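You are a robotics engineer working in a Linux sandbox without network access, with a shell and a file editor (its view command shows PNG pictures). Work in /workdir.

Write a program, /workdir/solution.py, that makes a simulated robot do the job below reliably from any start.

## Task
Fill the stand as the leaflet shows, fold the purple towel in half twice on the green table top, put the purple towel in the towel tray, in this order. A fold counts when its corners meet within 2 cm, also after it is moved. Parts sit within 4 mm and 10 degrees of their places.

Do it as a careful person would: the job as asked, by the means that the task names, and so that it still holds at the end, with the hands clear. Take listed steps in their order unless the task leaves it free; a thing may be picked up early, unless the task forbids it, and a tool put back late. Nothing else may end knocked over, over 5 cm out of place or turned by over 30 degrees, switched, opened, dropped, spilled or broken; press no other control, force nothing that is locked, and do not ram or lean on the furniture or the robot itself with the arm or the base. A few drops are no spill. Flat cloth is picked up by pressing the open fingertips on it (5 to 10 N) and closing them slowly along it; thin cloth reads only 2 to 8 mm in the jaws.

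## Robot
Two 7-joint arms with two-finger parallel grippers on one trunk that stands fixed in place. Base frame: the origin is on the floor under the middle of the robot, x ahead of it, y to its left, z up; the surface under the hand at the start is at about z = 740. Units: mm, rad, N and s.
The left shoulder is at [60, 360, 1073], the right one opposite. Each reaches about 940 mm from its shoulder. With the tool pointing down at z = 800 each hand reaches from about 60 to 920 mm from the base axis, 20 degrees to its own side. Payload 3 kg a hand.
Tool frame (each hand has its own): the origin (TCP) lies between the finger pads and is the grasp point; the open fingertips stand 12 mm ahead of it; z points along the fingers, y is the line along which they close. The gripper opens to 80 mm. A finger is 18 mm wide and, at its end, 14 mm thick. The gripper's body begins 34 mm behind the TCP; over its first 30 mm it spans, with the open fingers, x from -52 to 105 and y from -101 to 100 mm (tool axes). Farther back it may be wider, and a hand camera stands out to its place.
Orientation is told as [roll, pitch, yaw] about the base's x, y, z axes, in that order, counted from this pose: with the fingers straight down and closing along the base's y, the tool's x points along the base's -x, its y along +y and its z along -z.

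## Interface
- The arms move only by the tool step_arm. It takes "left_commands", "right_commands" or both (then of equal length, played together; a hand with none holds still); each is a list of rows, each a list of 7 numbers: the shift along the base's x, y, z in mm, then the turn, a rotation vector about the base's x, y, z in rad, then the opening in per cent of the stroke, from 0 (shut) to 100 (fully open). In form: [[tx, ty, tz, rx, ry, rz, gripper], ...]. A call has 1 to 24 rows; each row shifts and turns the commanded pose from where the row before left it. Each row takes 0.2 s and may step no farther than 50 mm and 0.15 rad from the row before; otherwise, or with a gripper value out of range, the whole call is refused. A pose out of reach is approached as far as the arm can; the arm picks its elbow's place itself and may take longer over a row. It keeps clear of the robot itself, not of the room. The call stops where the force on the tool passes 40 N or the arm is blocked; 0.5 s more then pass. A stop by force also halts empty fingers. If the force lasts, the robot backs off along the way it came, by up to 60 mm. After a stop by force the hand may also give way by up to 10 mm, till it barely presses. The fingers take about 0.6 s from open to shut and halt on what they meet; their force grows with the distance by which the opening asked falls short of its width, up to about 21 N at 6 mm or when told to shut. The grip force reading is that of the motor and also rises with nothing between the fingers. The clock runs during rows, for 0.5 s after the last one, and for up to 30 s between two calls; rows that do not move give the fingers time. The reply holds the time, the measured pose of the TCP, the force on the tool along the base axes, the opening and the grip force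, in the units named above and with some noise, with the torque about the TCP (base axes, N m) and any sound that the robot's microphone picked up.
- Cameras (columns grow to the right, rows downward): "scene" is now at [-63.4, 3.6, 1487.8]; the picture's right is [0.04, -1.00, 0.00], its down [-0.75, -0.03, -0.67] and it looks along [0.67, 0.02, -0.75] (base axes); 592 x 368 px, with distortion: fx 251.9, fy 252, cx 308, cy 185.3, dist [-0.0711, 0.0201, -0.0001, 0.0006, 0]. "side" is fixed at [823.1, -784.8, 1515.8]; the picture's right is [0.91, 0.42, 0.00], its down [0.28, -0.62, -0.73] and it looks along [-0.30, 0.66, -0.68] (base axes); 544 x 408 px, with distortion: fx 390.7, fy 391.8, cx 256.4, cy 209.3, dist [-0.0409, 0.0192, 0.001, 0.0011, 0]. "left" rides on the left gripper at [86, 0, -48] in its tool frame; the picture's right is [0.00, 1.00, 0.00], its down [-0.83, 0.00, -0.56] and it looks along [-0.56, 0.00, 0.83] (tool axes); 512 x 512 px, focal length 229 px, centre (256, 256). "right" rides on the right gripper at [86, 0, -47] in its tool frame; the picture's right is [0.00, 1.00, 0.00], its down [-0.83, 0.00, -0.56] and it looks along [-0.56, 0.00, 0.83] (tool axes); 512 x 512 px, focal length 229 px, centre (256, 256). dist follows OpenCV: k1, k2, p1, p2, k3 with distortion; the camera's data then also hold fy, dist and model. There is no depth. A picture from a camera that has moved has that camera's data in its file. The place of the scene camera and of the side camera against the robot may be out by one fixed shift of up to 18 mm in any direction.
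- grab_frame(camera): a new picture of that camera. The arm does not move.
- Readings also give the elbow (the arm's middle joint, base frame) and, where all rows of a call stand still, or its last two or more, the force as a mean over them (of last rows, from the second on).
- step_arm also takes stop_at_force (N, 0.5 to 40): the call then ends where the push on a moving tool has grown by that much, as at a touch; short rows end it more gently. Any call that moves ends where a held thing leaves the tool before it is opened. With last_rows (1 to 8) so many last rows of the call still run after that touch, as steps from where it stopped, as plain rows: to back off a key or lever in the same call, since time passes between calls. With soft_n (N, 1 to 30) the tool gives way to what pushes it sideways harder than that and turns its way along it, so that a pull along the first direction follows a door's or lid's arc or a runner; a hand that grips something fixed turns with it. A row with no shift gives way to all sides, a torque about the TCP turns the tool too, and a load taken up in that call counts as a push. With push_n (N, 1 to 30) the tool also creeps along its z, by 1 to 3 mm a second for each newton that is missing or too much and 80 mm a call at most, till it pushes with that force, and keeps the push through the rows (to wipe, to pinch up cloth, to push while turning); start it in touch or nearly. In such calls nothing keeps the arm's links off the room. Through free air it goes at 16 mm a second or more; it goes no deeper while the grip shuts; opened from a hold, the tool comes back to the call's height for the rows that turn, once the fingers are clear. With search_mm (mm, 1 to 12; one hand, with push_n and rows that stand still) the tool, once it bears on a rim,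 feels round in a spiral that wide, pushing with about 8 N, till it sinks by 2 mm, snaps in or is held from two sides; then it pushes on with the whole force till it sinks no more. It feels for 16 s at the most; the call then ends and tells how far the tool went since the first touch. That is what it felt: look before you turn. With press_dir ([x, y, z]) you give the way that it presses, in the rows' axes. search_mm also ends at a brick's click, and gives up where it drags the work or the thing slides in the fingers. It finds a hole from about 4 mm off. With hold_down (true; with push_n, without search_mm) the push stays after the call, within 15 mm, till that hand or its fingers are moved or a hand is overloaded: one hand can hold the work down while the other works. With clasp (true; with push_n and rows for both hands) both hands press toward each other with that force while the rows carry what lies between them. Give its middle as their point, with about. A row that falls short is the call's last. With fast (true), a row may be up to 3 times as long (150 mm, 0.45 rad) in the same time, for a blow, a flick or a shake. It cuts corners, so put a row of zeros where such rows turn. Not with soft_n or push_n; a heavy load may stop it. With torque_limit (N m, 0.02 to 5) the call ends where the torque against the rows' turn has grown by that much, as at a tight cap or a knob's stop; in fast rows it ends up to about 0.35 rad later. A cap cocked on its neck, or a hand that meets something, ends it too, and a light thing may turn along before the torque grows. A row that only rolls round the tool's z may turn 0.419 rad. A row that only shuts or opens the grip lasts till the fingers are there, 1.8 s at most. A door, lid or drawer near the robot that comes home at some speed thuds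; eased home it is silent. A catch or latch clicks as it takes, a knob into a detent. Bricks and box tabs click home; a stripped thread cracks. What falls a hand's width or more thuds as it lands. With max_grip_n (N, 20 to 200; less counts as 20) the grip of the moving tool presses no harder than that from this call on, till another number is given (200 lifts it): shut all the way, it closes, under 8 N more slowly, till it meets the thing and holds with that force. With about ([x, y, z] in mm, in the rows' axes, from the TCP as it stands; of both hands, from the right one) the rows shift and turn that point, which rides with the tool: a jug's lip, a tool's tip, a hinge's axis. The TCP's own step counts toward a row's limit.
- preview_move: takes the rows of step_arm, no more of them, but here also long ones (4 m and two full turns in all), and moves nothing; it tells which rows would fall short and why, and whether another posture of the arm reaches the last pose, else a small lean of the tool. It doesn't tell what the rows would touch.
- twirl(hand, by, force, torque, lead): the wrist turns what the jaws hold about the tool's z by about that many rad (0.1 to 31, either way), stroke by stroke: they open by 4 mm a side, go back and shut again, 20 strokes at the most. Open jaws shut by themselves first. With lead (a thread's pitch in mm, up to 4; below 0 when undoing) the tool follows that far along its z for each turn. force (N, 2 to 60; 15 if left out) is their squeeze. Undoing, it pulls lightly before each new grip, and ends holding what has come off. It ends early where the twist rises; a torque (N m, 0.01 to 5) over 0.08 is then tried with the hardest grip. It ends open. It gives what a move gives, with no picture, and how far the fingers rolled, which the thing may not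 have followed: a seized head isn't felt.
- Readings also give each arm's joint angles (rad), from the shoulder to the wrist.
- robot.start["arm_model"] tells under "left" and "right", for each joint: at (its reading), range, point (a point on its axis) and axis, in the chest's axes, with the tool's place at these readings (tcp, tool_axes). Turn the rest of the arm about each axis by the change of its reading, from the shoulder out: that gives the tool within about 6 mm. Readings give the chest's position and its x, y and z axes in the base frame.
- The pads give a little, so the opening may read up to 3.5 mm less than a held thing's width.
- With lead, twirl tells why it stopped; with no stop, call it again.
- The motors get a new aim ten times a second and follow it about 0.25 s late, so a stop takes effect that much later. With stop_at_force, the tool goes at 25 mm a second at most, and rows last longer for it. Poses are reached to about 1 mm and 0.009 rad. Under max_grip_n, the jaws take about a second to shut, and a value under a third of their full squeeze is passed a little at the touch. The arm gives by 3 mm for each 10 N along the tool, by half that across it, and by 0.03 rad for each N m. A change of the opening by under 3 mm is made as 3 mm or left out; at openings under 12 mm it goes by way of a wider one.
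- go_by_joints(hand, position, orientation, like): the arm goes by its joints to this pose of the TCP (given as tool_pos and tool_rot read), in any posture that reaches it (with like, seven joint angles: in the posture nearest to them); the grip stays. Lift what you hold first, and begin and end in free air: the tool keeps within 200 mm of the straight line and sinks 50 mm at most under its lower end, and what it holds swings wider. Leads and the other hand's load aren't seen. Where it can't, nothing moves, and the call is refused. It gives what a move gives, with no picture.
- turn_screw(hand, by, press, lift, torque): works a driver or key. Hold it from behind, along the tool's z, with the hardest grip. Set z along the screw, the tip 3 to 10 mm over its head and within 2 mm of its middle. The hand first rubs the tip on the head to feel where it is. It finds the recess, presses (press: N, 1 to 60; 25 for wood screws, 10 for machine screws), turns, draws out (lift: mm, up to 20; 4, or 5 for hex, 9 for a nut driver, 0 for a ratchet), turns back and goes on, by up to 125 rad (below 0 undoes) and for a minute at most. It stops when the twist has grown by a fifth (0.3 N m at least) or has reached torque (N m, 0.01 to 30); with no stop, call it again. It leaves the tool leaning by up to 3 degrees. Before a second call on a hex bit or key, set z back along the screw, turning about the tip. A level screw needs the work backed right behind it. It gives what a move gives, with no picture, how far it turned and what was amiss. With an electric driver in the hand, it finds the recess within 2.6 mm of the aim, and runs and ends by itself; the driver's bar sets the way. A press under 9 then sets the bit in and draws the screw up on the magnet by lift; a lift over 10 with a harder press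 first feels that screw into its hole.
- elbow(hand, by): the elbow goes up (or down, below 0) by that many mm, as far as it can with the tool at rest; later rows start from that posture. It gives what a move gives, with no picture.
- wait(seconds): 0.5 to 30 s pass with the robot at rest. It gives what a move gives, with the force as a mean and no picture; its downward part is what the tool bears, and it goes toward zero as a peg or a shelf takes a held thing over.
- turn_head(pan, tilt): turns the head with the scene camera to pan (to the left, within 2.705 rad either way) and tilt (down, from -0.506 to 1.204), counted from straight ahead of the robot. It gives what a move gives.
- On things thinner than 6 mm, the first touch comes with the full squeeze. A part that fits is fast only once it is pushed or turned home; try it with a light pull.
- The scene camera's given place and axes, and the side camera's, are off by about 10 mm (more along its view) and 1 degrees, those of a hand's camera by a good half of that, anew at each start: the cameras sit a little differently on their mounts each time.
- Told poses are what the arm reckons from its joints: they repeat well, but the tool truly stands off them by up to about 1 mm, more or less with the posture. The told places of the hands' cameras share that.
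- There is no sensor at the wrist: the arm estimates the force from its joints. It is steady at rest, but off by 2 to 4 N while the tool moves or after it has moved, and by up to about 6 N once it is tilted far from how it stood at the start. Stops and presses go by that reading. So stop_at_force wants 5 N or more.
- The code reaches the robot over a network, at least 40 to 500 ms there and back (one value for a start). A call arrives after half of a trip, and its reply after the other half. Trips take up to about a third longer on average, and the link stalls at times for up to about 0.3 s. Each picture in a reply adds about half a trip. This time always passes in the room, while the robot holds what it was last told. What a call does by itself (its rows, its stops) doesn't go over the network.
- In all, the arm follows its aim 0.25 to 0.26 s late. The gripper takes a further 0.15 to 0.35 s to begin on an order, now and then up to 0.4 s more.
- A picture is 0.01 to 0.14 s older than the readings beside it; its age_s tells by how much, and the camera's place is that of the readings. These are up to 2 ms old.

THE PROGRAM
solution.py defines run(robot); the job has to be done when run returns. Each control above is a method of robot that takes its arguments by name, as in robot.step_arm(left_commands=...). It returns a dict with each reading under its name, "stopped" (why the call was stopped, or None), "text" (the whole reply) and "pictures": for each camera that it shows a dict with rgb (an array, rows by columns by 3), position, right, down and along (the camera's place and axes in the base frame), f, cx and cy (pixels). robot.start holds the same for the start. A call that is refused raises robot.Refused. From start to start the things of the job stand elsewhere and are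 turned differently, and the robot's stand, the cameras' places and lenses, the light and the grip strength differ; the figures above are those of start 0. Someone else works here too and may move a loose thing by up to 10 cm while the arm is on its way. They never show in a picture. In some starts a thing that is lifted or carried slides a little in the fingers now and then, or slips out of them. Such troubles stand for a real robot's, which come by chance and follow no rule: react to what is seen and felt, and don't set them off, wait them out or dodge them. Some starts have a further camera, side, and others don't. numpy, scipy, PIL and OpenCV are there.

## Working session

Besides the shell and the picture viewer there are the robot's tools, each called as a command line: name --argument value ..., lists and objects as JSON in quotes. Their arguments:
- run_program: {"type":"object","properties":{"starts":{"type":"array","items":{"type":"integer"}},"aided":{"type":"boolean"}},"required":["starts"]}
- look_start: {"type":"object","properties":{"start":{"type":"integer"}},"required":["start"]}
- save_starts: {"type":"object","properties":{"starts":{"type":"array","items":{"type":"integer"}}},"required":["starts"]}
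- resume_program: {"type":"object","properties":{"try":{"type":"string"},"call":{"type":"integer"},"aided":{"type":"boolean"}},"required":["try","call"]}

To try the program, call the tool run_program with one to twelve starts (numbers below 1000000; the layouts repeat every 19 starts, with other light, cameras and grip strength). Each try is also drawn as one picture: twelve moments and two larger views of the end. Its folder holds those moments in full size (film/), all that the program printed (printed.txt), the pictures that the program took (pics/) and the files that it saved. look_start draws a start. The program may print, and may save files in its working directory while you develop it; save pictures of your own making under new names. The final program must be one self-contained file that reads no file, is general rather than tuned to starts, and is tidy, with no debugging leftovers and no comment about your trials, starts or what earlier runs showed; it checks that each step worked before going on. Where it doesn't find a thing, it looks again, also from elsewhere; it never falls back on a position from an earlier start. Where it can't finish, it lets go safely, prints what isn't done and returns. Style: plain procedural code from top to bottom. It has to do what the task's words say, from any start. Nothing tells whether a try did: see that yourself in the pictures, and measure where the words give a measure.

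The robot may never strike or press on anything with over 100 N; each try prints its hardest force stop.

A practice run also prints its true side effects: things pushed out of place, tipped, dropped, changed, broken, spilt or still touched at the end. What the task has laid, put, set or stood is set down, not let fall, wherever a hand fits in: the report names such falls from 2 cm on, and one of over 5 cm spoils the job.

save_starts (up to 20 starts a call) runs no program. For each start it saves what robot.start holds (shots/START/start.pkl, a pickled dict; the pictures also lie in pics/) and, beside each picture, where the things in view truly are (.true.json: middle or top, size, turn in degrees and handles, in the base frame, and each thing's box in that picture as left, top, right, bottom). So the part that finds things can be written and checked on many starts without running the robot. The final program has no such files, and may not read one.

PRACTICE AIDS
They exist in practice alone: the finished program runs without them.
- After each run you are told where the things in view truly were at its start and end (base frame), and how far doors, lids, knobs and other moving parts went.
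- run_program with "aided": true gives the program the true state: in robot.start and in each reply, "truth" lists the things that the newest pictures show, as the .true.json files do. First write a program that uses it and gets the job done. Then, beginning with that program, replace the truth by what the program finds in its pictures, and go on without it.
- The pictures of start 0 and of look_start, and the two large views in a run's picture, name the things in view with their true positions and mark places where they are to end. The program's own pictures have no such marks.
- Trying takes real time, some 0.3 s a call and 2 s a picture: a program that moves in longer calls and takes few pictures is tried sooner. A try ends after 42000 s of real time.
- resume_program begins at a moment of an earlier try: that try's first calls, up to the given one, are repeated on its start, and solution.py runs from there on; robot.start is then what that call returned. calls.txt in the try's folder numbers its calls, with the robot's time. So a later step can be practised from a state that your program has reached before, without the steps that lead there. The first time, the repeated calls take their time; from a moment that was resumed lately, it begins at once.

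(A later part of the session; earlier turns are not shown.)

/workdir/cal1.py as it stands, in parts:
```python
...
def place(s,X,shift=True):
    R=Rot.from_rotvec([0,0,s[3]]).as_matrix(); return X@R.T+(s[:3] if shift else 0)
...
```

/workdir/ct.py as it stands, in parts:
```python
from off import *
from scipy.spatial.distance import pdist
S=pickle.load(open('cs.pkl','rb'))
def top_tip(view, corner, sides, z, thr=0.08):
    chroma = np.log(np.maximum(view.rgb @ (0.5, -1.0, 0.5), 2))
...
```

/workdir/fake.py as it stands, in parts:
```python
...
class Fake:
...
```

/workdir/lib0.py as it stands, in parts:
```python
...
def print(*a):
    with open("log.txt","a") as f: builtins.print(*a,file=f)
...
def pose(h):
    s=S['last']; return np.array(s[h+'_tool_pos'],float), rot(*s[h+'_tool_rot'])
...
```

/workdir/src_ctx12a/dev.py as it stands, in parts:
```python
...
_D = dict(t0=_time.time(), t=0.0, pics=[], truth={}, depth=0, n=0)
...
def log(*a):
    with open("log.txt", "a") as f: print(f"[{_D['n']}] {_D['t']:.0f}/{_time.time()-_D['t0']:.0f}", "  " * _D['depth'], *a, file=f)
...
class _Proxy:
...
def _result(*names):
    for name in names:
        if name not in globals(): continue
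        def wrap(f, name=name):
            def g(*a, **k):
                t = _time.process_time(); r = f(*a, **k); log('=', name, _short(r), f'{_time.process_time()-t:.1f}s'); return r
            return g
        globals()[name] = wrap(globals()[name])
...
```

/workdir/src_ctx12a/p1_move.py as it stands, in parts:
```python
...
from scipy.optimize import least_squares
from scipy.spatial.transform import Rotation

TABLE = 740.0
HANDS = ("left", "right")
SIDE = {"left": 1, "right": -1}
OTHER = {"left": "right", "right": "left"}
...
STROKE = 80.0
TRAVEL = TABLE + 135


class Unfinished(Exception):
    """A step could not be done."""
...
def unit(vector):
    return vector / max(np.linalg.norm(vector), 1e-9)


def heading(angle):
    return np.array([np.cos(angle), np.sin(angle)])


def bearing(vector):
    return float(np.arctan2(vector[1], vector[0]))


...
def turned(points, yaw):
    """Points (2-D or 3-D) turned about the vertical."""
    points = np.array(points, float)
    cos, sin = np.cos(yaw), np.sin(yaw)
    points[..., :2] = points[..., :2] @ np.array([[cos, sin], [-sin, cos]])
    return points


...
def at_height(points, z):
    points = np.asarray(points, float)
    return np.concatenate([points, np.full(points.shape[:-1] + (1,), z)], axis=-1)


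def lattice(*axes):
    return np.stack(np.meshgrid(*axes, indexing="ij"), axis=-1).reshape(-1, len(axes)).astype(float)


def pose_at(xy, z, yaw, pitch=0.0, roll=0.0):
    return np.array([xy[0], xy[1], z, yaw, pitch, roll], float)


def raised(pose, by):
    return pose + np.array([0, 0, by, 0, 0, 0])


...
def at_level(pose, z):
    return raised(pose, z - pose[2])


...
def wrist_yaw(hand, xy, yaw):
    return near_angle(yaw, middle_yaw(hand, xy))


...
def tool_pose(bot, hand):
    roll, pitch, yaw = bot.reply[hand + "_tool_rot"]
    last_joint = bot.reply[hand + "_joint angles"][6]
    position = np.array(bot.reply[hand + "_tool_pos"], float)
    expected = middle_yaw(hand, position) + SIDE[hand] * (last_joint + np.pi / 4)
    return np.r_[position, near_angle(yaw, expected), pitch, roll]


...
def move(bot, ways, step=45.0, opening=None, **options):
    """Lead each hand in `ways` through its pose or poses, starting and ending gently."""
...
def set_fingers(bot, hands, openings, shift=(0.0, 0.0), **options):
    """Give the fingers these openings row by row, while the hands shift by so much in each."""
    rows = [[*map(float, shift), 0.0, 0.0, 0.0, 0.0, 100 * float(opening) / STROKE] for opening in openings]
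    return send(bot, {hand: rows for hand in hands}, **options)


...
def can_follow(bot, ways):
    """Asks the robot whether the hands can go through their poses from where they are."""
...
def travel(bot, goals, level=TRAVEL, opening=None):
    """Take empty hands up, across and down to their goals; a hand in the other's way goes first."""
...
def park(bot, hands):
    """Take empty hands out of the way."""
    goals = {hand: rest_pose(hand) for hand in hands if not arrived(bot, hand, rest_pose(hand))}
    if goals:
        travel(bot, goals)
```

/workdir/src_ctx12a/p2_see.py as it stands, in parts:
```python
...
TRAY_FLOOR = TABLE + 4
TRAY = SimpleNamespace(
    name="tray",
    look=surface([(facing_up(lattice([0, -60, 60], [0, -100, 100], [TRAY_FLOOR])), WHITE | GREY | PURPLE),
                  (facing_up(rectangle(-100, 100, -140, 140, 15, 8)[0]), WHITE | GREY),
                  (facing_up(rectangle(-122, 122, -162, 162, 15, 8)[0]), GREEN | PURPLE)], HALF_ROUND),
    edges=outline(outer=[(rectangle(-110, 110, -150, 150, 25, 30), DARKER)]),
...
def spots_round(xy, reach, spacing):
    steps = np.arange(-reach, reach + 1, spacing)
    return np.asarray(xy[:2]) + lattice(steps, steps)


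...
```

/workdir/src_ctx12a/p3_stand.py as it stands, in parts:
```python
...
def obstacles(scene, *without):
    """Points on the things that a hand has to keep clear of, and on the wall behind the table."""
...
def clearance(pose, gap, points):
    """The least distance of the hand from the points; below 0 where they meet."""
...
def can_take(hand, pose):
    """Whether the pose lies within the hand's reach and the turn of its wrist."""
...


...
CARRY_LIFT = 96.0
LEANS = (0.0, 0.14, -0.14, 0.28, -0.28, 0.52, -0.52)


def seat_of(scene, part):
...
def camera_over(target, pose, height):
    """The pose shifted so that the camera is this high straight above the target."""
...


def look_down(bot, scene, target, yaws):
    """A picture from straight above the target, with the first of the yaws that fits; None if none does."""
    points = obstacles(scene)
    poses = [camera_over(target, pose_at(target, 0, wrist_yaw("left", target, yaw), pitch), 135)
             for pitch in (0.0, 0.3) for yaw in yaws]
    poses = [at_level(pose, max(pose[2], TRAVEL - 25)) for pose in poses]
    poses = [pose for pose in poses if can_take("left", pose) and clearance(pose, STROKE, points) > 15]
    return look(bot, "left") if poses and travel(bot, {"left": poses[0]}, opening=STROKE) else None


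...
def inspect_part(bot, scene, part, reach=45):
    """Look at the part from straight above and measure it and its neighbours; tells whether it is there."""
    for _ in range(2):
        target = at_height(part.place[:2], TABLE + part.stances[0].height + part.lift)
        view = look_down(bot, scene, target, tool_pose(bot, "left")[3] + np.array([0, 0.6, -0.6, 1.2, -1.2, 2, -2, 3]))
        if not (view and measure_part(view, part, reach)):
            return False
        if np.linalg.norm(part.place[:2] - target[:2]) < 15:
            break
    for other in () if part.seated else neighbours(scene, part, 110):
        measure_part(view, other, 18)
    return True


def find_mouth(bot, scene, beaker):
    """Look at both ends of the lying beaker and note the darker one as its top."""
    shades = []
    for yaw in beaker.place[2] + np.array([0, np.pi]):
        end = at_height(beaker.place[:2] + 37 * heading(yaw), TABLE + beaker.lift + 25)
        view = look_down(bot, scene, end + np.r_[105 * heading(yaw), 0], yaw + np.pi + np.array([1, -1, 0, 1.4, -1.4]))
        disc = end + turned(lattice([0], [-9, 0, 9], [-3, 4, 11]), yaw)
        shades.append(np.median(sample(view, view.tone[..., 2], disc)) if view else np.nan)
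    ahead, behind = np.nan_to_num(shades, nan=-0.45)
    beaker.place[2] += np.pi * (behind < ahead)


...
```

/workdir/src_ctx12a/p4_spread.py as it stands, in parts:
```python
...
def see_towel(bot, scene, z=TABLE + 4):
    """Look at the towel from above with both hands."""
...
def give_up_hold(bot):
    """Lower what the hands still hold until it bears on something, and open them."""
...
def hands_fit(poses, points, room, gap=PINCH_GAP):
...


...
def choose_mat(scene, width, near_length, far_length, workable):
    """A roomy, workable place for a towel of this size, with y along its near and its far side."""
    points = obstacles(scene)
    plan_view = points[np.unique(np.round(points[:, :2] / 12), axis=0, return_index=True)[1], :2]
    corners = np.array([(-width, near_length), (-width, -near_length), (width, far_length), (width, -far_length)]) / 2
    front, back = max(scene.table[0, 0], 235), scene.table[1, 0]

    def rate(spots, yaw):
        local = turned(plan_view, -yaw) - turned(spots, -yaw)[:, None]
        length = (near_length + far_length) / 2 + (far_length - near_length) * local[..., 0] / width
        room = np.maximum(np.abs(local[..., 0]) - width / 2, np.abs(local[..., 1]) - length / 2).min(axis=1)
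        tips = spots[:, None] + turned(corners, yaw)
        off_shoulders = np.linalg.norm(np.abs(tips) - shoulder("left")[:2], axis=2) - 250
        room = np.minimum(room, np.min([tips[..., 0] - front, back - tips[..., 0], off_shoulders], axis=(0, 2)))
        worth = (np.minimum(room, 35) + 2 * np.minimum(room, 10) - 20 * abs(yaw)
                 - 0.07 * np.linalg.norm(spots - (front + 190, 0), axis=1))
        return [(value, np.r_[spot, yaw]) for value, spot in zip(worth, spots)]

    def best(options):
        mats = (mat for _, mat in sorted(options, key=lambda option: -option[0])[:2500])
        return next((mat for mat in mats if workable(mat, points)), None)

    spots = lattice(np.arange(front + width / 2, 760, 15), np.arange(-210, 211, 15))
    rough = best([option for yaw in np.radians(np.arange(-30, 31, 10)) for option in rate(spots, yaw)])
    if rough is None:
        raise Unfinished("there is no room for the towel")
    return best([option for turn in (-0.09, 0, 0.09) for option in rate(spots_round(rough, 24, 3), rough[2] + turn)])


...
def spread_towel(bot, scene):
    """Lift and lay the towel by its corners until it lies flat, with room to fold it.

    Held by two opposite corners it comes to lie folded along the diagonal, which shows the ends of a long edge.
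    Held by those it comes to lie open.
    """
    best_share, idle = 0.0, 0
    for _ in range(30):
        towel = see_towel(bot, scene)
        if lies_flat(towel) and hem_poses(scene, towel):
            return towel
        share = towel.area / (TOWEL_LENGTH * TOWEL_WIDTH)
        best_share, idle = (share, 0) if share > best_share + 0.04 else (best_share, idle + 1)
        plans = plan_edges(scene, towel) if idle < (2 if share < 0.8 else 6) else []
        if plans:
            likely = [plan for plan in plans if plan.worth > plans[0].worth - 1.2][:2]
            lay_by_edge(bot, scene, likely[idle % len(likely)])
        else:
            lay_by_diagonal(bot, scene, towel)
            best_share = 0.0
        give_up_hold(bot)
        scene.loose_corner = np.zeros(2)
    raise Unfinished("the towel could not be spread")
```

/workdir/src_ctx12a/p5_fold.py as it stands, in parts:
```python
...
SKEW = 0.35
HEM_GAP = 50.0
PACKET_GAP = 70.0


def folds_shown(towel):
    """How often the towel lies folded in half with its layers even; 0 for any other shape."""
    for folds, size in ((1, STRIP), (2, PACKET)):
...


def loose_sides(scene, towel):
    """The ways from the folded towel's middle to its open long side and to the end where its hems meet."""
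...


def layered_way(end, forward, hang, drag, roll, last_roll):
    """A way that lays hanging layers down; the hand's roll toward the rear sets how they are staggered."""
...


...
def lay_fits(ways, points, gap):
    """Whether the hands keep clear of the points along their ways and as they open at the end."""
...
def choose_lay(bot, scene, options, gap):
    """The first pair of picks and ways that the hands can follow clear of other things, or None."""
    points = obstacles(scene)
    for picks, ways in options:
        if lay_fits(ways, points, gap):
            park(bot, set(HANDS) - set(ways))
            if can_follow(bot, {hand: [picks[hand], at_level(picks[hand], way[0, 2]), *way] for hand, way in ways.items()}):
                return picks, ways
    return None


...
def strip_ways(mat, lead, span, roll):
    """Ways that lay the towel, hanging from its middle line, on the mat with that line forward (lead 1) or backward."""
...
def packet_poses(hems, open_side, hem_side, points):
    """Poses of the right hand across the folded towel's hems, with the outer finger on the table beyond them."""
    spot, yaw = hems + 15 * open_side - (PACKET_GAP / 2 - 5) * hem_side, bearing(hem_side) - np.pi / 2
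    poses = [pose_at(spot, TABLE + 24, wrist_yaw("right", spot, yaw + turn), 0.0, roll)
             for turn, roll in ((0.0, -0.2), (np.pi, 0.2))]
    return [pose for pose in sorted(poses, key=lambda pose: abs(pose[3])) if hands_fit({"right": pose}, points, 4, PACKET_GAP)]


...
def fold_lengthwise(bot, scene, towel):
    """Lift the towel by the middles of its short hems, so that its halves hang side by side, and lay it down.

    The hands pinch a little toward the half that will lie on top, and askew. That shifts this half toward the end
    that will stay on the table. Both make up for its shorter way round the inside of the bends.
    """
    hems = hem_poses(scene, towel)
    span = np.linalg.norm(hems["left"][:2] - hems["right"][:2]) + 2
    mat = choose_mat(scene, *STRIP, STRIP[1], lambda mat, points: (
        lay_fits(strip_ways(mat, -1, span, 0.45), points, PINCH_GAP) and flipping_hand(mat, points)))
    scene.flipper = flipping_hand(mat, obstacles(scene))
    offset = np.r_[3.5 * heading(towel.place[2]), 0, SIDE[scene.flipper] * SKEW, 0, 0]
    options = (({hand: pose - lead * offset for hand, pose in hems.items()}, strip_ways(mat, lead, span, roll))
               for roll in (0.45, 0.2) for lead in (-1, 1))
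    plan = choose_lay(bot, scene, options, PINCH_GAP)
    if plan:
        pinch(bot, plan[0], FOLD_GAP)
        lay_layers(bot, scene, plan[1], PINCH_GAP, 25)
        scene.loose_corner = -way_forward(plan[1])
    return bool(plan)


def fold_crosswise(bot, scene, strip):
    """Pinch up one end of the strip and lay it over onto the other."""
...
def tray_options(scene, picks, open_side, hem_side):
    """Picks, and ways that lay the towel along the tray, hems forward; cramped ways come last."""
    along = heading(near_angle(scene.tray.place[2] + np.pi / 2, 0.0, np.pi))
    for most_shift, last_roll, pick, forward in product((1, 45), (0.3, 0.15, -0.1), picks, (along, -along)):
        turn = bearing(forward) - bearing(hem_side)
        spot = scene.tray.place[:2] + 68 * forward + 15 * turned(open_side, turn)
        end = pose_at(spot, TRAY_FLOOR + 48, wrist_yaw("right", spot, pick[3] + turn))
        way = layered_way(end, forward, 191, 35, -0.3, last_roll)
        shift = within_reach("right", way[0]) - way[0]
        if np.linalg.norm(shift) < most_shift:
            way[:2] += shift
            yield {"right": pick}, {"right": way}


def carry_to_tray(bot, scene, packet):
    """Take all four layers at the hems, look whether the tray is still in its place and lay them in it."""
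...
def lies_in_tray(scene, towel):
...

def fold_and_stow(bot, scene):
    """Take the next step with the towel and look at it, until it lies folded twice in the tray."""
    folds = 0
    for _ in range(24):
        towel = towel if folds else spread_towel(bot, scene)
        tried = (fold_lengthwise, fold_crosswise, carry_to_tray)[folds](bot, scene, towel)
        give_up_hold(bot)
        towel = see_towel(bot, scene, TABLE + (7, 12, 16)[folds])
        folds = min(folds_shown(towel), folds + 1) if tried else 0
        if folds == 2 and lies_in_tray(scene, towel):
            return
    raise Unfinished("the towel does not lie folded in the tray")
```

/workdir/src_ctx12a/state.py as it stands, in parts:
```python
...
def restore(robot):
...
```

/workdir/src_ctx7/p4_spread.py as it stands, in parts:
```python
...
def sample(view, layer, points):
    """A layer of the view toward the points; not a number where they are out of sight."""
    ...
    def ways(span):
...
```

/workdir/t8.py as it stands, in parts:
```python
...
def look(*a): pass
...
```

```bash
cd /workdir && python3 - <<'E'
import re
def sub(path, a, b, n=1):
    s=open(path).read(); assert s.count(a)>=1, (path,a); assert n==0 or s.count(a)==n,(path,a,s.count(a)); open(path,'w').write(s.replace(a,b))
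p3='src/p3_stand.py'
sub(p3,'''def look_down(bot, scene, target, yaws):
    """A picture from straight above the target, with the first of the yaws that fits; None if none does."""
    points = obstacles(scene)
    poses = [camera_over(target, pose_at(target, 0, wrist_yaw("left", target, yaw), pitch), 135)
             for pitch in (0.0, 0.3) for yaw in yaws]
    poses = [at_level(pose, max(pose[2], TRAVEL - 25)) for pose in poses]
    poses = [pose for pose in poses if can_take("left", pose) and clearance(pose, STROKE, points) > 15]
    return look(bot, "left") if poses and travel(bot, {"left": poses[0]}, opening=STROKE) else None
''','''def look_down(bot, scene, hand, target, yaws):
    """A picture from straight above the target, with the first of the yaws that fits; None if none does."""
    points = obstacles(scene)
    poses = [camera_over(target, pose_at(target, 0, wrist_yaw(hand, target, yaw), pitch), 135)
             for pitch in (0.0, 0.3) for yaw in yaws]
    poses = [at_level(pose, max(pose[2], TRAVEL - 25)) for pose in poses]
    poses = [pose for pose in poses if can_take(hand, pose) and clearance(pose, STROKE, points) > 15]
    return look(bot, hand) if poses and travel(bot, {hand: poses[0]}, opening=STROKE) else None
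''')
sub(p3,'''        view = look_down(bot, scene, target, tool_pose(bot, "left")[3] + np.array([0, 0.6, -0.6, 1.2, -1.2, 2, -2, 3]))
''','''        view = look_down(bot, scene, "left", target, tool_pose(bot, "left")[3] + VIEW_TURNS)
''')
sub(p3,'''        view = look_down(bot, scene, end + np.r_[105 * heading(yaw), 0], yaw + np.pi + np.array([1, -1, 0, 1.4, -1.4]))
''','''        yaws = yaw + np.pi + np.array([1, -1, 0, 1.4, -1.4])
        view = look_down(bot, scene, "left", end + np.r_[105 * heading(yaw), 0], yaws)
''')
sub(p3,'''LEANS = (0.0, 0.14, -0.14, 0.28, -0.28, 0.52, -0.52)
''','''LEANS = (0.0, 0.14, -0.14, 0.28, -0.28, 0.52, -0.52)
VIEW_TURNS = np.array([0, 0.6, -0.6, 1.2, -1.2, 2, -2, 3])
''')
p4='src/p4_spread.py'
sub(p4,'np.arange(front + width / 2, 760, 15)','np.arange(front + width / 2, min(front + 400, 760), 15)')
sub(p4,'''    for _ in range(30):
        towel = see_towel(bot, scene)
''','''    while bot.reply["t"] < TIME_LIMIT:
        towel = see_towel(bot, scene)
''')
sub('src/p1_move.py','''TRAVEL = TABLE + 135
''','''TRAVEL = TABLE + 135
TIME_LIMIT = 2200.0
''')
p5='src/p5_fold.py'
sub(p5,'''        if lay_fits(ways, points, gap):
            park(bot, set(HANDS) - set(ways))
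            if can_follow(bot, {hand: [picks[hand], at_level(picks[hand], way[0, 2]), *way] for hand, way in ways.items()}):
                return picks, ways
''','''        lifts = {hand: np.linspace(at_level(picks[hand], way[0, 2]), way[0], 4) for hand, way in ways.items()}
        if lay_fits(ways, points, gap) and all(clearance(pose, 20, points) > 5 for hand in ways for pose in lifts[hand]):
            park(bot, set(HANDS) - set(ways))
            if can_follow(bot, {hand: [picks[hand], lifts[hand][0], *way] for hand, way in ways.items()}):
                return picks, ways
''')
sub(p5,'''    offset = np.r_[3.5 * heading(towel.place[2]), 0, SIDE[scene.flipper] * SKEW, 0, 0]
    options = (({hand: pose - lead * offset for hand, pose in hems.items()}, strip_ways(mat, lead, span, roll))
''','''    offsets = {hand: np.r_[offset * heading(towel.place[2]), 0, SIDE[scene.flipper] * SKEW, 0, 0]
               for hand, offset in ((scene.flipper, 5.2), (OTHER[scene.flipper], 8.0))}
    options = (({hand: hems[hand] - lead * offsets[hand] for hand in HANDS}, strip_ways(mat, lead, span, roll))
''')
sub(p5,'hems + 15 * open_side','hems + PACKET_OFFSET * open_side')
sub(p5,'68 * forward + 15 * turned(open_side, turn)','58 * forward + PACKET_OFFSET * turned(open_side, turn)')
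sub(p5,'''        way = layered_way(end, forward, 191, 35, -0.3, last_roll)
''','''        way = layered_way(end, forward, 191, 35, -0.3, last_roll)
        way[0, :2] += 12 * forward
''')
sub(p5,'''PACKET_GAP = 70.0
''','''PACKET_GAP = 70.0
PACKET_OFFSET = 24.0
''')
s=open(p5).read(); i=s.index('def fold_and_stow')
s=s[:i]+'''# ---------------------------------------------------------------- checking the folded towel

def top_tip(view, corner, sides, z):
    """Where the top layer ends, counted from the corner along both sides: there the purple first gets duller."""
    purple = np.log(np.maximum(view.rgb @ (0.5, -1.0, 0.5), 2))
    steps, tip = np.arange(-34, 12, 0.5), np.full(2, -14.0)
    for axis in (1, 0, 1, 0):
        spots = lattice(steps, tip[1 - axis] - np.arange(5, 15))[:, ::1 - 2 * axis]
        profile = sample(view, purple, at_height(corner + spots @ sides, z)).reshape(len(steps), -1).mean(axis=1)
        drop = np.nan_to_num(profile[:-4] - profile[4:])
        tip[axis] = steps[np.argmax((drop[:-1] > 0.08) & (drop[:-1] >= drop[1:])) + 2]
    return tip


def outer_tips(view, corner, sides, z):
    """The tips that stand out farthest toward the open side, between the sides and toward the hems."""
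    spots = spots_round((0, 0), 28, 0.5)
    cloth = sample(view, view.tone[..., :2].min(axis=2), at_height(corner + spots @ sides, z)) > 0.2
    return spots[np.argmax(spots @ heading(np.radians([25, 45, 65])) + 100 * cloth[:, None], axis=0)]


def felt_height(bot, scene, spot, yaw):
    """The height at which the shut fingers of the right hand bear on the spot; not a number if they don't get there."""
    poses = [pose_at(spot, TABLE + 22, wrist_yaw("right", spot, yaw + turn)) for turn in (0.0, np.pi)]
    poses = [pose for pose in poses if hands_fit({"right": pose}, obstacles(scene), 2, 0.0)]
    if not (poses and travel(bot, {"right": raised(poses[0], 30)}, level=TABLE + 70, opening=0.0)):
        return np.nan
    move(bot, {"right": poses[0]}, step=5, stop_at_force=7)
    set_fingers(bot, ["right"], [0] * 5, push_n=8)
    pressed = tool_pose(bot, "right")
    move(bot, {"right": at_level(pressed, TABLE + 70)}, step=25)
    return pressed[2]


def corners_meet(bot, scene, packet):
    """Look how far apart the corners that show are, and feel whether the hidden one lies flat under them."""
    sides = loose_sides(scene, packet)
    corner, outward = packet.place[:2] + (packet.size / 2 - 4) @ sides, unit(sides.sum(axis=0))
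    floor, yaws = TRAY_FLOOR if lies_in_tray(scene, packet) else TABLE, bearing(-outward) + VIEW_TURNS
    park(bot, ["left"])
    aslant = look_down(bot, scene, "right", at_height(corner + 66 * outward, floor + 25), yaws[:5])
    above = look_down(bot, scene, "right", at_height(corner, floor + 25), yaws)
    tips = outer_tips(above, corner, sides, floor + 10) if above else np.zeros((3, 2))
    if aslant:
        tips = np.vstack([tips, top_tip(aslant, corner, sides, floor + 25)])
    if pdist(tips).max() > 18.5:
        return False
    inward = -heading(np.pi / 3) @ sides
    heights = [felt_height(bot, scene, corner + tips[1] @ sides + depth * inward, bearing(inward)) for depth in (17, 110)]
    return not abs(heights[0] - heights[1]) > 1.8


def fold_and_stow(bot, scene):
    """Take the next step with the towel and look at it, until it lies folded twice in the tray.

    A towel whose corners don't meet is spread and folded anew, as long as there is time for that.
    """
    folds = 0
    while bot.reply["t"] < TIME_LIMIT:
        towel = towel if folds else spread_towel(bot, scene)
        tried = (fold_lengthwise, fold_crosswise, carry_to_tray)[folds](bot, scene, towel)
        give_up_hold(bot)
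        towel = see_towel(bot, scene, TABLE + (7, 12, 16)[folds])
        folds = min(folds_shown(towel), folds + 1) if tried else 0
        neat = folds < 2 or corners_meet(bot, scene, towel)
        if not neat and bot.reply["t"] < TIME_LIMIT - 600:
            folds = 0
        elif folds == 2 and lies_in_tray(scene, towel):
            if not neat:
                raise Unfinished("the towel lies in the tray, but its corners are too far apart")
            return
    raise Unfinished("the towel does not lie folded in the tray")


'''
open(p5,'w').write(s)
sub('src/p1_move.py','''from scipy.spatial.transform import Rotation
''','''from scipy.spatial.distance import pdist
from scipy.spatial.transform import Rotation
''')
E
python3 t8.py; cat fake.py | head -80; cat t20.py
```

```text
0 front 355 | (546 -3 0) room 36 0.2s | (546 -18 0) room 36 0.2s | (546 -18 0) room 36 0.2s | (495 -24 0) room 46 2.2s | r f1 -1 r0.5 | fwd 1 reach 57 yaws 0.0 -1.3
1 front 205 | (561 90 35) room 19 0.2s | (465 114 -15) room 25 0.2s | (465 114 -15) room 25 0.2s | (594 15 30) room 43 1.4s | r f1 -1 r0.5 | fwd -1 reach 56 yaws 0.5 1.2
2 front 355 | (546 0 0) room 68 0.1s | (546 0 0) room 51 0.2s | (546 0 0) room 51 0.2s | (510 -33 0) room 86 2.8s | r f1 -1 r0.5 | fwd 1 reach 54 yaws 0.0 -2.0
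3 front 305 | (496 0 0) room 99 0.2s | (496 0 0) room 69 0.2s | (496 0 0) room 69 0.2s | (484 -15 0) room 98 3.4s | r f1 -1 r0.5 | fwd 1 reach 56 yaws 0.0 -1.6
4 front 305 | (496 0 0) room 65 0.2s | (496 0 0) room 43 0.2s | (496 0 0) room 43 0.2s | (475 -9 0) room 56 4.0s | r f1 -1 r0.5 | fwd 1 reach 57 yaws 0.0 -1.9
5 front 405 | (596 0 0) room 38 0.1s | (557 -9 0) room 15 0.5s | (557 -9 0) room 15 0.6s | (518 39 0) room 36 2.6s | l f1 -1 r0.5 | fwd 1 reach 219 yaws 0.0 2.0
6 front 355 | (531 174 0) room 36 0.2s | (546 168 0) room 36 0.2s | (546 168 0) room 36 0.2s | (624 162 0) room 38 1.1s | l f1 -1 r0.5 | fwd 1 reach 136 yaws 0.0 1.1
7 front 255 | (467 -18 15) room 14 1.8s | (437 -21 0) room 16 0.3s | (437 -21 0) room 16 0.2s | (401 -21 15) room 21 4.2s | r f1 -1 r0.5 | fwd -1 reach 141 yaws 0.3 1.9
8 front 305 | (496 0 0) room 37 0.2s | (481 -48 0) room 47 0.6s | (481 -48 0) room 47 0.4s | (484 -15 0) room 41 1.3s | r f1 -1 r0.5 | fwd 1 reach 56 yaws 0.0 -1.4
9 front 305 | (496 0 0) room 40 0.2s | (496 0 0) room 38 0.2s | (496 0 0) room 38 0.2s | (466 3 0) room 37 3.2s | l f1 -1 r0.5 | fwd 1 reach 161 yaws 0.0 1.5
10 front 205 | (438 18 0) room 2 0.4s | (453 -3 -5) room 18 0.2s | (453 -3 -5) room 18 0.2s | (459 24 30) room 43 0.5s | r f1 -1 r0.5 | fwd -1 reach 118 yaws 0.5 1.4
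11 front 205 | (444 126 -10) room 26 0.9s | (468 123 0) room 25 0.4s | (468 123 0) room 25 0.5s | (453 129 -30) room 29 1.2s | l f1 -1 r0.5 | fwd -1 reach 121 yaws -0.5 -1.5
12 front 355 | (528 -57 0) room 33 0.2s | (534 -30 5) room 24 0.9s | (534 -30 5) room 24 0.8s | (537 -51 20) room 36 6.7s | r f1 -1 r0.5 | fwd 1 reach 107 yaws 0.3 -1.5
13 front 255 | (467 0 0) room 63 0.1s | (455 -6 0) room 57 0.2s | (455 -6 0) room 57 0.2s | (446 0 0) room 56 0.4s | l f1 -1 r0.5 | fwd -1 reach 142 yaws 0.0 -1.9
14 front 305 | (496 0 0) room 93 0.1s | (496 0 0) room 62 0.2s | (496 0 0) room 62 0.2s | (484 -15 0) room 79 4.0s | r f1 -1 r0.5 | fwd 1 reach 56 yaws 0.0 -1.6
15 front 305 | (496 0 0) room 75 0.2s | (496 -6 0) room 49 0.3s | (496 -6 0) room 49 0.3s | (484 -15 0) room 72 3.8s | r f1 -1 r0.5 | fwd 1 reach 56 yaws 0.0 -1.3
16 front 305 | (496 0 0) room 91 0.2s | (496 0 0) room 91 0.2s | (496 0 0) room 91 0.2s | (484 -15 0) room 98 4.1s | r f1 -1 r0.5 | fwd 1 reach 56 yaws 0.0 -1.6
17 front 305 | (460 -33 0) room 16 0.3s | (514 -54 -10) room 18 0.4s | (514 -54 -10) room 18 0.3s | (451 -6 0) room 35 0.3s | r f1 -1 r0.5 | fwd -1 reach 68 yaws 0.0 1.4
18 front 355 | (531 -39 0) room 35 0.1s | (546 -75 0) room 35 0.2s | (546 -75 0) room 35 0.2s | (486 -45 0) room 36 0.9s | r f1 -1 r0.5 | fwd 1 reach 78 yaws 0.0 -1.8
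# a kinematic stand-in for the robot, to exercise code paths offline
import sys,os,pickle,numpy as np
from scipy.spatial.transform import Rotation as Rn
os.makedirs('/tmp/999_start50',exist_ok=True)
S=pickle.load(open('/workdir/shots/12/start.pkl','rb')); P=pickle.load(open('/workdir/runs/034_start50/pics.pkl','rb'))
src=open('/workdir/solution.py').read(); os.chdir('/tmp/999_start50'); open('log.txt','w'); exec(src); exec(open('/workdir/src/state.py').read())
class Fake:
    Refused=type('Refused',(Exception,),{})
    def __init__(s): s.start=dict(S); s.r=dict(S); s.k=58; s.held=8.0; s.yaw={'left':0.,'right':0.}
    def step_arm(s,**k):
        r=dict(s.r)
        for h in HANDS:
            rows=k.get(h+'_commands') or []; assert len(rows)<=24
            for row in rows:
                assert np.linalg.norm(row[:3])<=50 and np.linalg.norm(row[3:6])<=.15 and 0<=row[6]<=100,row
                r[h+'_tool_pos']=list(np.array(r[h+'_tool_pos'])+row[:3]); r[h+'_tool_rot']=list((Rn.from_rotvec(row[3:6])*Rn.from_euler('xyz',r[h+'_tool_rot'])).as_euler('xyz'))
                s.yaw[h]=near_angle(r[h+'_tool_rot'][2],s.yaw[h]); r[h+'_finger_gap']=max(row[6]*.8,s.held); r['t']+=.2
            j=list(r[h+'_joint angles']); j[6]=SIDE[h]*(s.yaw[h]-middle_yaw(h,np.array(r[h+'_tool_pos'])))-np.pi/4; r[h+'_joint angles']=j
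        r['stopped']=None; r['text']=''; s.r=r; return r
    def preview_move(s,**k): return dict(text='ok')
    def grab_frame(s,camera):
        p=[p for p in P[s.k:s.k+2] if p['hand']==camera][0]; return dict(s.r,pictures={camera:p['pic']},truth=p['truth'])
exec(open('/workdir/fake.py').read())
F=Fake(); bot,scene=restore(_Proxy(F)); bot.table_tone={'left':np.array([-.15,-.18,4.97]),'right':np.array([-.13,-.2,4.93])}
F.k=43; t=see_towel(bot,scene); lay_by_edge(bot,scene,plan_edges(scene,t)[0]); lay_by_diagonal(bot,scene,t); give_up_hold(bot)
F.k=48; F.held=4; t=spread_towel(bot,scene); print(fold_lengthwise(bot,scene,t),scene.loose_corner)
F.k=53; t=see_towel(bot,scene,TABLE+7); print(folds_shown(t),fold_crosswise(bot,scene,t),scene.loose_corner)
F.k=58; t=see_towel(bot,scene,TABLE+12); print(folds_shown(t),carry_to_tray(bot,scene,t)); F.held=12; print(carry_to_tray(bot,scene,t),scene.loose_corner)
F.k=64; t=see_towel(bot,scene,TABLE+16); print(folds_shown(t),lies_in_tray(scene,t),[p.get('tag') for p in _D['pics'] if p.get('tag')],_D['t'])
F.k=43; _CAP=_D['t']+400
try: spread_towel(bot,scene)
except RuntimeError as e: print(e)
```

```bash
cd /workdir && cat > src/exp.py <<'E'

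_CAP = 1150
def _true_local(corner, sides):
    t = _D['truth'].get('purple towel'); C = np.array(t['own_corners'], float); C = C[np.argsort(-C[:, 2], kind='stable')]
    return f"{((C[:, :2] - corner) @ sides.T).round().astype(int).tolist()} z {(C[:, 2] - TABLE).astype(int).tolist()} MAX {pdist(C[:, :2]).max():.1f}"
_result('top_tip', 'outer_tips', 'felt_height')
_cm, _ot, _ld = corners_meet, outer_tips, look_down
def outer_tips(*a):
    _D['tips'] = _ot(*a); return _D['tips']
def look_down(bot, scene, hand, target, yaws):
    v = _ld(bot, scene, hand, target, yaws)
    if hand == 'right':
        if v: _D['pics'][-1].update(tag='aslant' if len(yaws) == 5 else 'above', **_D['cinfo'])
        else: log('   NO SHOT', len(yaws))
    return v
def corners_meet(bot, scene, packet):
    sides = loose_sides(scene, packet); corner = packet.place[:2] + (packet.size / 2 - 4) @ sides; intray = lies_in_tray(scene, packet)
    _D['cinfo'] = dict(corner=corner, sides=sides, intray=intray); _D['tips'] = np.zeros((3, 2))
    log('   CHECK', int(intray), _true_local(corner, sides))
    r = _cm(bot, scene, packet); log('   VERDICT', r)
    inward = -heading(np.pi / 3) @ sides
    hs = [felt_height(bot, scene, corner + _D['tips'][1] @ sides + d * inward, bearing(inward)) for d in ((23, 11, 5) if r else (110, 23, 17, 11, 5))] if intray else []
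    move(bot, {'right': at_level(tool_pose(bot, 'right'), TRAVEL)}, opening=STROKE)
    look(bot, 'right'); log('   AFTER', np.array(hs), _true_local(corner, sides))
    t = _D['truth'].get('towel tray'); log('   TRAY', t and (t.get('centre'), t.get('yaw')))
    return True
_fas = fold_and_stow
def fold_and_stow(bot, scene):
    _fas(bot, scene); log('DONE ONCE')
    if _D['t'] < 740: _fas(bot, scene); log('DONE TWICE')
E
./build.sh src/dev.py src/state.py src/exp.py && cat > t22.py <<'E'
exec(open('/workdir/fake.py').read())
F=Fake(); bot,scene=restore(_Proxy(F)); bot.table_tone={'left':np.array([-.15,-.18,4.97]),'right':np.array([-.13,-.2,4.93])}
F.k=48; F.held=4; t=spread_towel(bot,scene); print(fold_lengthwise(bot,scene,t),scene.loose_corner)
F.k=53; t=see_towel(bot,scene,TABLE+7); print(folds_shown(t),fold_crosswise(bot,scene,t),scene.loose_corner)
F.k=58; t=see_towel(bot,scene,TABLE+12); F.held=0; print(corners_meet(bot,scene,t)); F.held=12; print(carry_to_tray(bot,scene,t),scene.loose_corner)
F.k=64; F.held=0; t=see_towel(bot,scene,TABLE+16); print(folds_shown(t),lies_in_tray(scene,t),corners_meet(bot,scene,t),_D['t'])
E
python3 t22.py; grep -A60 CHECK /tmp/999_start50/log.txt | cut -c1-170 | tail -64
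```

```text
1948 solution.py
True [ 0.91 -0.42]
1 False [ 0.91 -0.42]
True
True [0.61 0.79]
2 True True 114.80000000000109
[33] 70/4    . 24  r [np.float64(445.65310617710503), np.float64(-179.5406243770724), np.float64(983.0)] [0.98 0.   0.  ] F[0.0, 0.0, 0.0] g12 
[34] 72/4    . 12  r [np.float64(421.2470871234856), np.float64(-436.8656501931893), np.float64(983.0)] [1.61 0.   0.  ] F[0.0, 0.0, 0.0] g12 
[35] 72/4    pic 9 right
[35] 72/4    = find ([0. 0. 0.] 0.00) 0.0s
[35] 72/4    = find ([0. 0. 0.] 0.00) 0.0s
[35] 72/4    > lay_layers   {right:<(5, 6)>} 60 0
[36] 73/4      . 5  r [np.float64(421.2470871234856), np.float64(-436.8656501931893), np.float64(963.0)] [ 1.61  0.   -0.3 ] F[0.0, 0.0, 0.0] g12 
[37] 77/4      . 16  r [np.float64(618.1270800462474), np.float64(-429.99044934279664), np.float64(792.0)] [ 1.61 -0.    0.3 ] F[0.0, 0.0, 0.0] g12 
[37] 77/4      > release  {right:<(5, 6)>} [1.   0.03] 60 0
[38] 77/4        . 4  r [np.float64(644.111241548744), np.float64(-429.08306242853155), np.float64(792.0)] [1.61 0.   0.3 ] F[0.0, 0.0, 0.0] g68.0 
[39] 78/4        . 5  r [np.float64(644.111241548744), np.float64(-429.08306242853155), np.float64(875.0)] [1.61 0.   0.3 ] F[0.0, 0.0, 0.0] g68.0 
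[39] 78/4      < release None
[39] 78/4    < lay_layers True
[39] 78/4  < carry_to_tray True
[40] 86/4  . 18  l [np.float64(527.3793867853437), np.float64(-158.0332997133645), np.float64(1110.0)] [-0.   0.3 -0. ] F[0.0, 0.0, 0.0] g80.0 r [np.float64(621.161802906
[41] 86/4  pic 10 left
[42] 86/4  pic 11 right
[42] 86/4     TOWEL [[671, -528, 747], [675, -538, 760], [673, -514, 762], [653, -515, 766]] open 0.28 top 781.0
[42] 86/4     seen 33020 [([451, -526], 1.9, 0.3), ([673, -535], 1.7, 0.2), ([681, -401], 1.9, 0.7), ([458, -392], 1.8, 0.4)]
[42] 86/4     rect [ 563.42 -461.82    1.55] [143.98 228.6 ] 8.9
[42] 86/4  = folds_shown 2 0.0s
[42] 86/4  = lies_in_tray True 0.0s
[42] 86/4  = lies_in_tray True 0.0s
[42] 86/4     CHECK 1 [[-119, -19], [-118, 1], [-141, 3], [-132, -1]] z [26, 22, 20, 7] MAX 31.8
[42] 86/4  = lies_in_tray True 0.0s
[43] 89/4  . 18  l [np.float64(360.0), np.float64(540.0), np.float64(1090.0)] [-0.  0.  0.] F[0.0, 0.0, 0.0] g80.0 
[44] 93/4  . 17  r [np.float64(705.2216032752871), np.float64(-435.0928149199782), np.float64(856.0)] [-1.78  0.    0.  ] F[0.0, 0.0, 0.0] g80.0 
[45] 93/4  pic 12 right
[46] 94/4  . 5  r [np.float64(657.4433608838815), np.float64(-480.6256553100538), np.float64(856.0)] [-1.78 -0.   -0.  ] F[0.0, 0.0, 0.0] g80.0 
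[47] 94/4  pic 13 right
[47] 94/4  = outer_tips [[ 28.5 -17.5]
 [ 27.  -15.5]
 [ -0.5   7.5]] 0.0s
[47] 94/4  = top_tip [-4.   3.5] 0.0s
[47] 94/4     VERDICT False
[48] 98/4  . 21  r [np.float64(563.9209233948142), np.float64(-421.8325916060704), np.float64(792.0)] [0.5 0.  0. ] F[0.0, 0.0, 0.0] g0.0 
[49] 99/4  . 8 {'stop_at_force': 7} r [np.float64(563.9209233948142), np.float64(-421.8325916060704), np.float64(762.0)] [0.5 0.  0. ] F[0.0, 0.0, 0.0] g0.0 
[50] 100/4  . 5 {'push_n': 8} r [np.float64(563.9209233948142), np.float64(-421.8325916060704), np.float64(762.0)] [0.5 0.  0. ] F[0.0, 0.0, 0.0] g0.0 
[51] 101/4  . 2  r [np.float64(563.9209233948142), np.float64(-421.8325916060704), np.float64(810.0)] [0.5 0.  0. ] F[0.0, 0.0, 0.0] g0.0 
[51] 101/4  = felt_height 762.00 0.0s
[52] 102/4  . 5  r [np.float64(640.2897930040212), np.float64(-380.1577100272114), np.float64(792.0)] [0.5 0.  0. ] F[0.0, 0.0, 0.0] g0.0 
[53] 103/4  . 8 {'stop_at_force': 7} r [np.float64(640.2897930040212), np.float64(-380.1577100272114), np.float64(762.0)] [0.5 0.  0. ] F[0.0, 0.0, 0.0] g0.0 
[54] 104/4  . 5 {'push_n': 8} r [np.float64(640.2897930040212), np.float64(-380.1577100272114), np.float64(762.0)] [0.5 0.  0. ] F[0.0, 0.0, 0.0] g0.0 
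[55] 105/4  . 2  r [np.float64(640.2897930040212), np.float64(-380.1577100272114), np.float64(810.0)] [0.5 0.  0. ] F[0.0, 0.0, 0.0] g0.0 
[55] 105/4  = felt_height 762.00 0.0s
[56] 105/4  . 1  r [np.float64(645.5566115977597), np.float64(-377.28358026315215), np.float64(792.0)] [0.5 0.  0. ] F[0.0, 0.0, 0.0] g0.0 
[57] 107/4  . 8 {'stop_at_force': 7} r [np.float64(645.5566115977597), np.float64(-377.28358026315215), np.float64(762.0)] [0.5 0.  0. ] F[0.0, 0.0, 0.0] g0.0 
[58] 108/4  . 5 {'push_n': 8} r [np.float64(645.5566115977597), np.float64(-377.28358026315215), np.float64(762.0)] [0.5 0.  0. ] F[0.0, 0.0, 0.0] g0.0 
[59] 108/4  . 2  r [np.float64(645.5566115977597), np.float64(-377.28358026315215), np.float64(810.0)] [0.5 0.  0. ] F[0.0, 0.0, 0.0] g0.0 
[59] 108/4  = felt_height 762.00 0.0s
[60] 108/4  . 1  r [np.float64(650.8234301914981), np.float64(-374.40945049909294), np.float64(792.0)] [0.5 0.  0. ] F[0.0, 0.0, 0.0] g0.0 
[61] 110/4  . 8 {'stop_at_force': 7} r [np.float64(650.8234301914981), np.float64(-374.40945049909294), np.float64(762.0)] [0.5 0.  0. ] F[0.0, 0.0, 0.0] g0.0 
[62] 111/4  . 5 {'push_n': 8} r [np.float64(650.8234301914981), np.float64(-374.40945049909294), np.float64(762.0)] [0.5 0.  0. ] F[0.0, 0.0, 0.0] g0.0 
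[63] 111/4  . 2  r [np.float64(650.8234301914981), np.float64(-374.40945049909294), np.float64(810.0)] [0.5 0.  0. ] F[0.0, 0.0, 0.0] g0.0 
[63] 111/4  = felt_height 762.00 0.0s
[64] 111/4  . 1  r [np.float64(656.0902487852366), np.float64(-371.5353207350337), np.float64(792.0)] [0.5 0.  0. ] F[0.0, 0.0, 0.0] g0.0 
[65] 113/4  . 8 {'stop_at_force': 7} r [np.float64(656.0902487852366), np.float64(-371.5353207350337), np.float64(762.0)] [0.5 0.  0. ] F[0.0, 0.0, 0.0] g0.0 
[66] 114/4  . 5 {'push_n': 8} r [np.float64(656.0902487852366), np.float64(-371.5353207350337), np.float64(762.0)] [0.5 0.  0. ] F[0.0, 0.0, 0.0] g0.0 
[67] 114/4  . 2  r [np.float64(656.0902487852366), np.float64(-371.5353207350337), np.float64(810.0)] [0.5 0.  0. ] F[0.0, 0.0, 0.0] g0.0 
[67] 114/4  = felt_height 762.00 0.0s
[68] 115/4  . 2  r [np.float64(656.0902487852366), np.float64(-371.5353207350337), np.float64(875.0)] [0.5 0.  0. ] F[0.0, 0.0, 0.0] g80.0 
[69] 115/4  pic 14 right
[69] 115/4     AFTER [762. 762. 762. 762. 762.] [[-119, -19], [-118, 1], [-141, 3], [-132, -1]] z [26, 22, 20, 7] MAX 31.8
[69] 115/4     TRAY ([561.0, -456.0, 752.0], -88.0)
```

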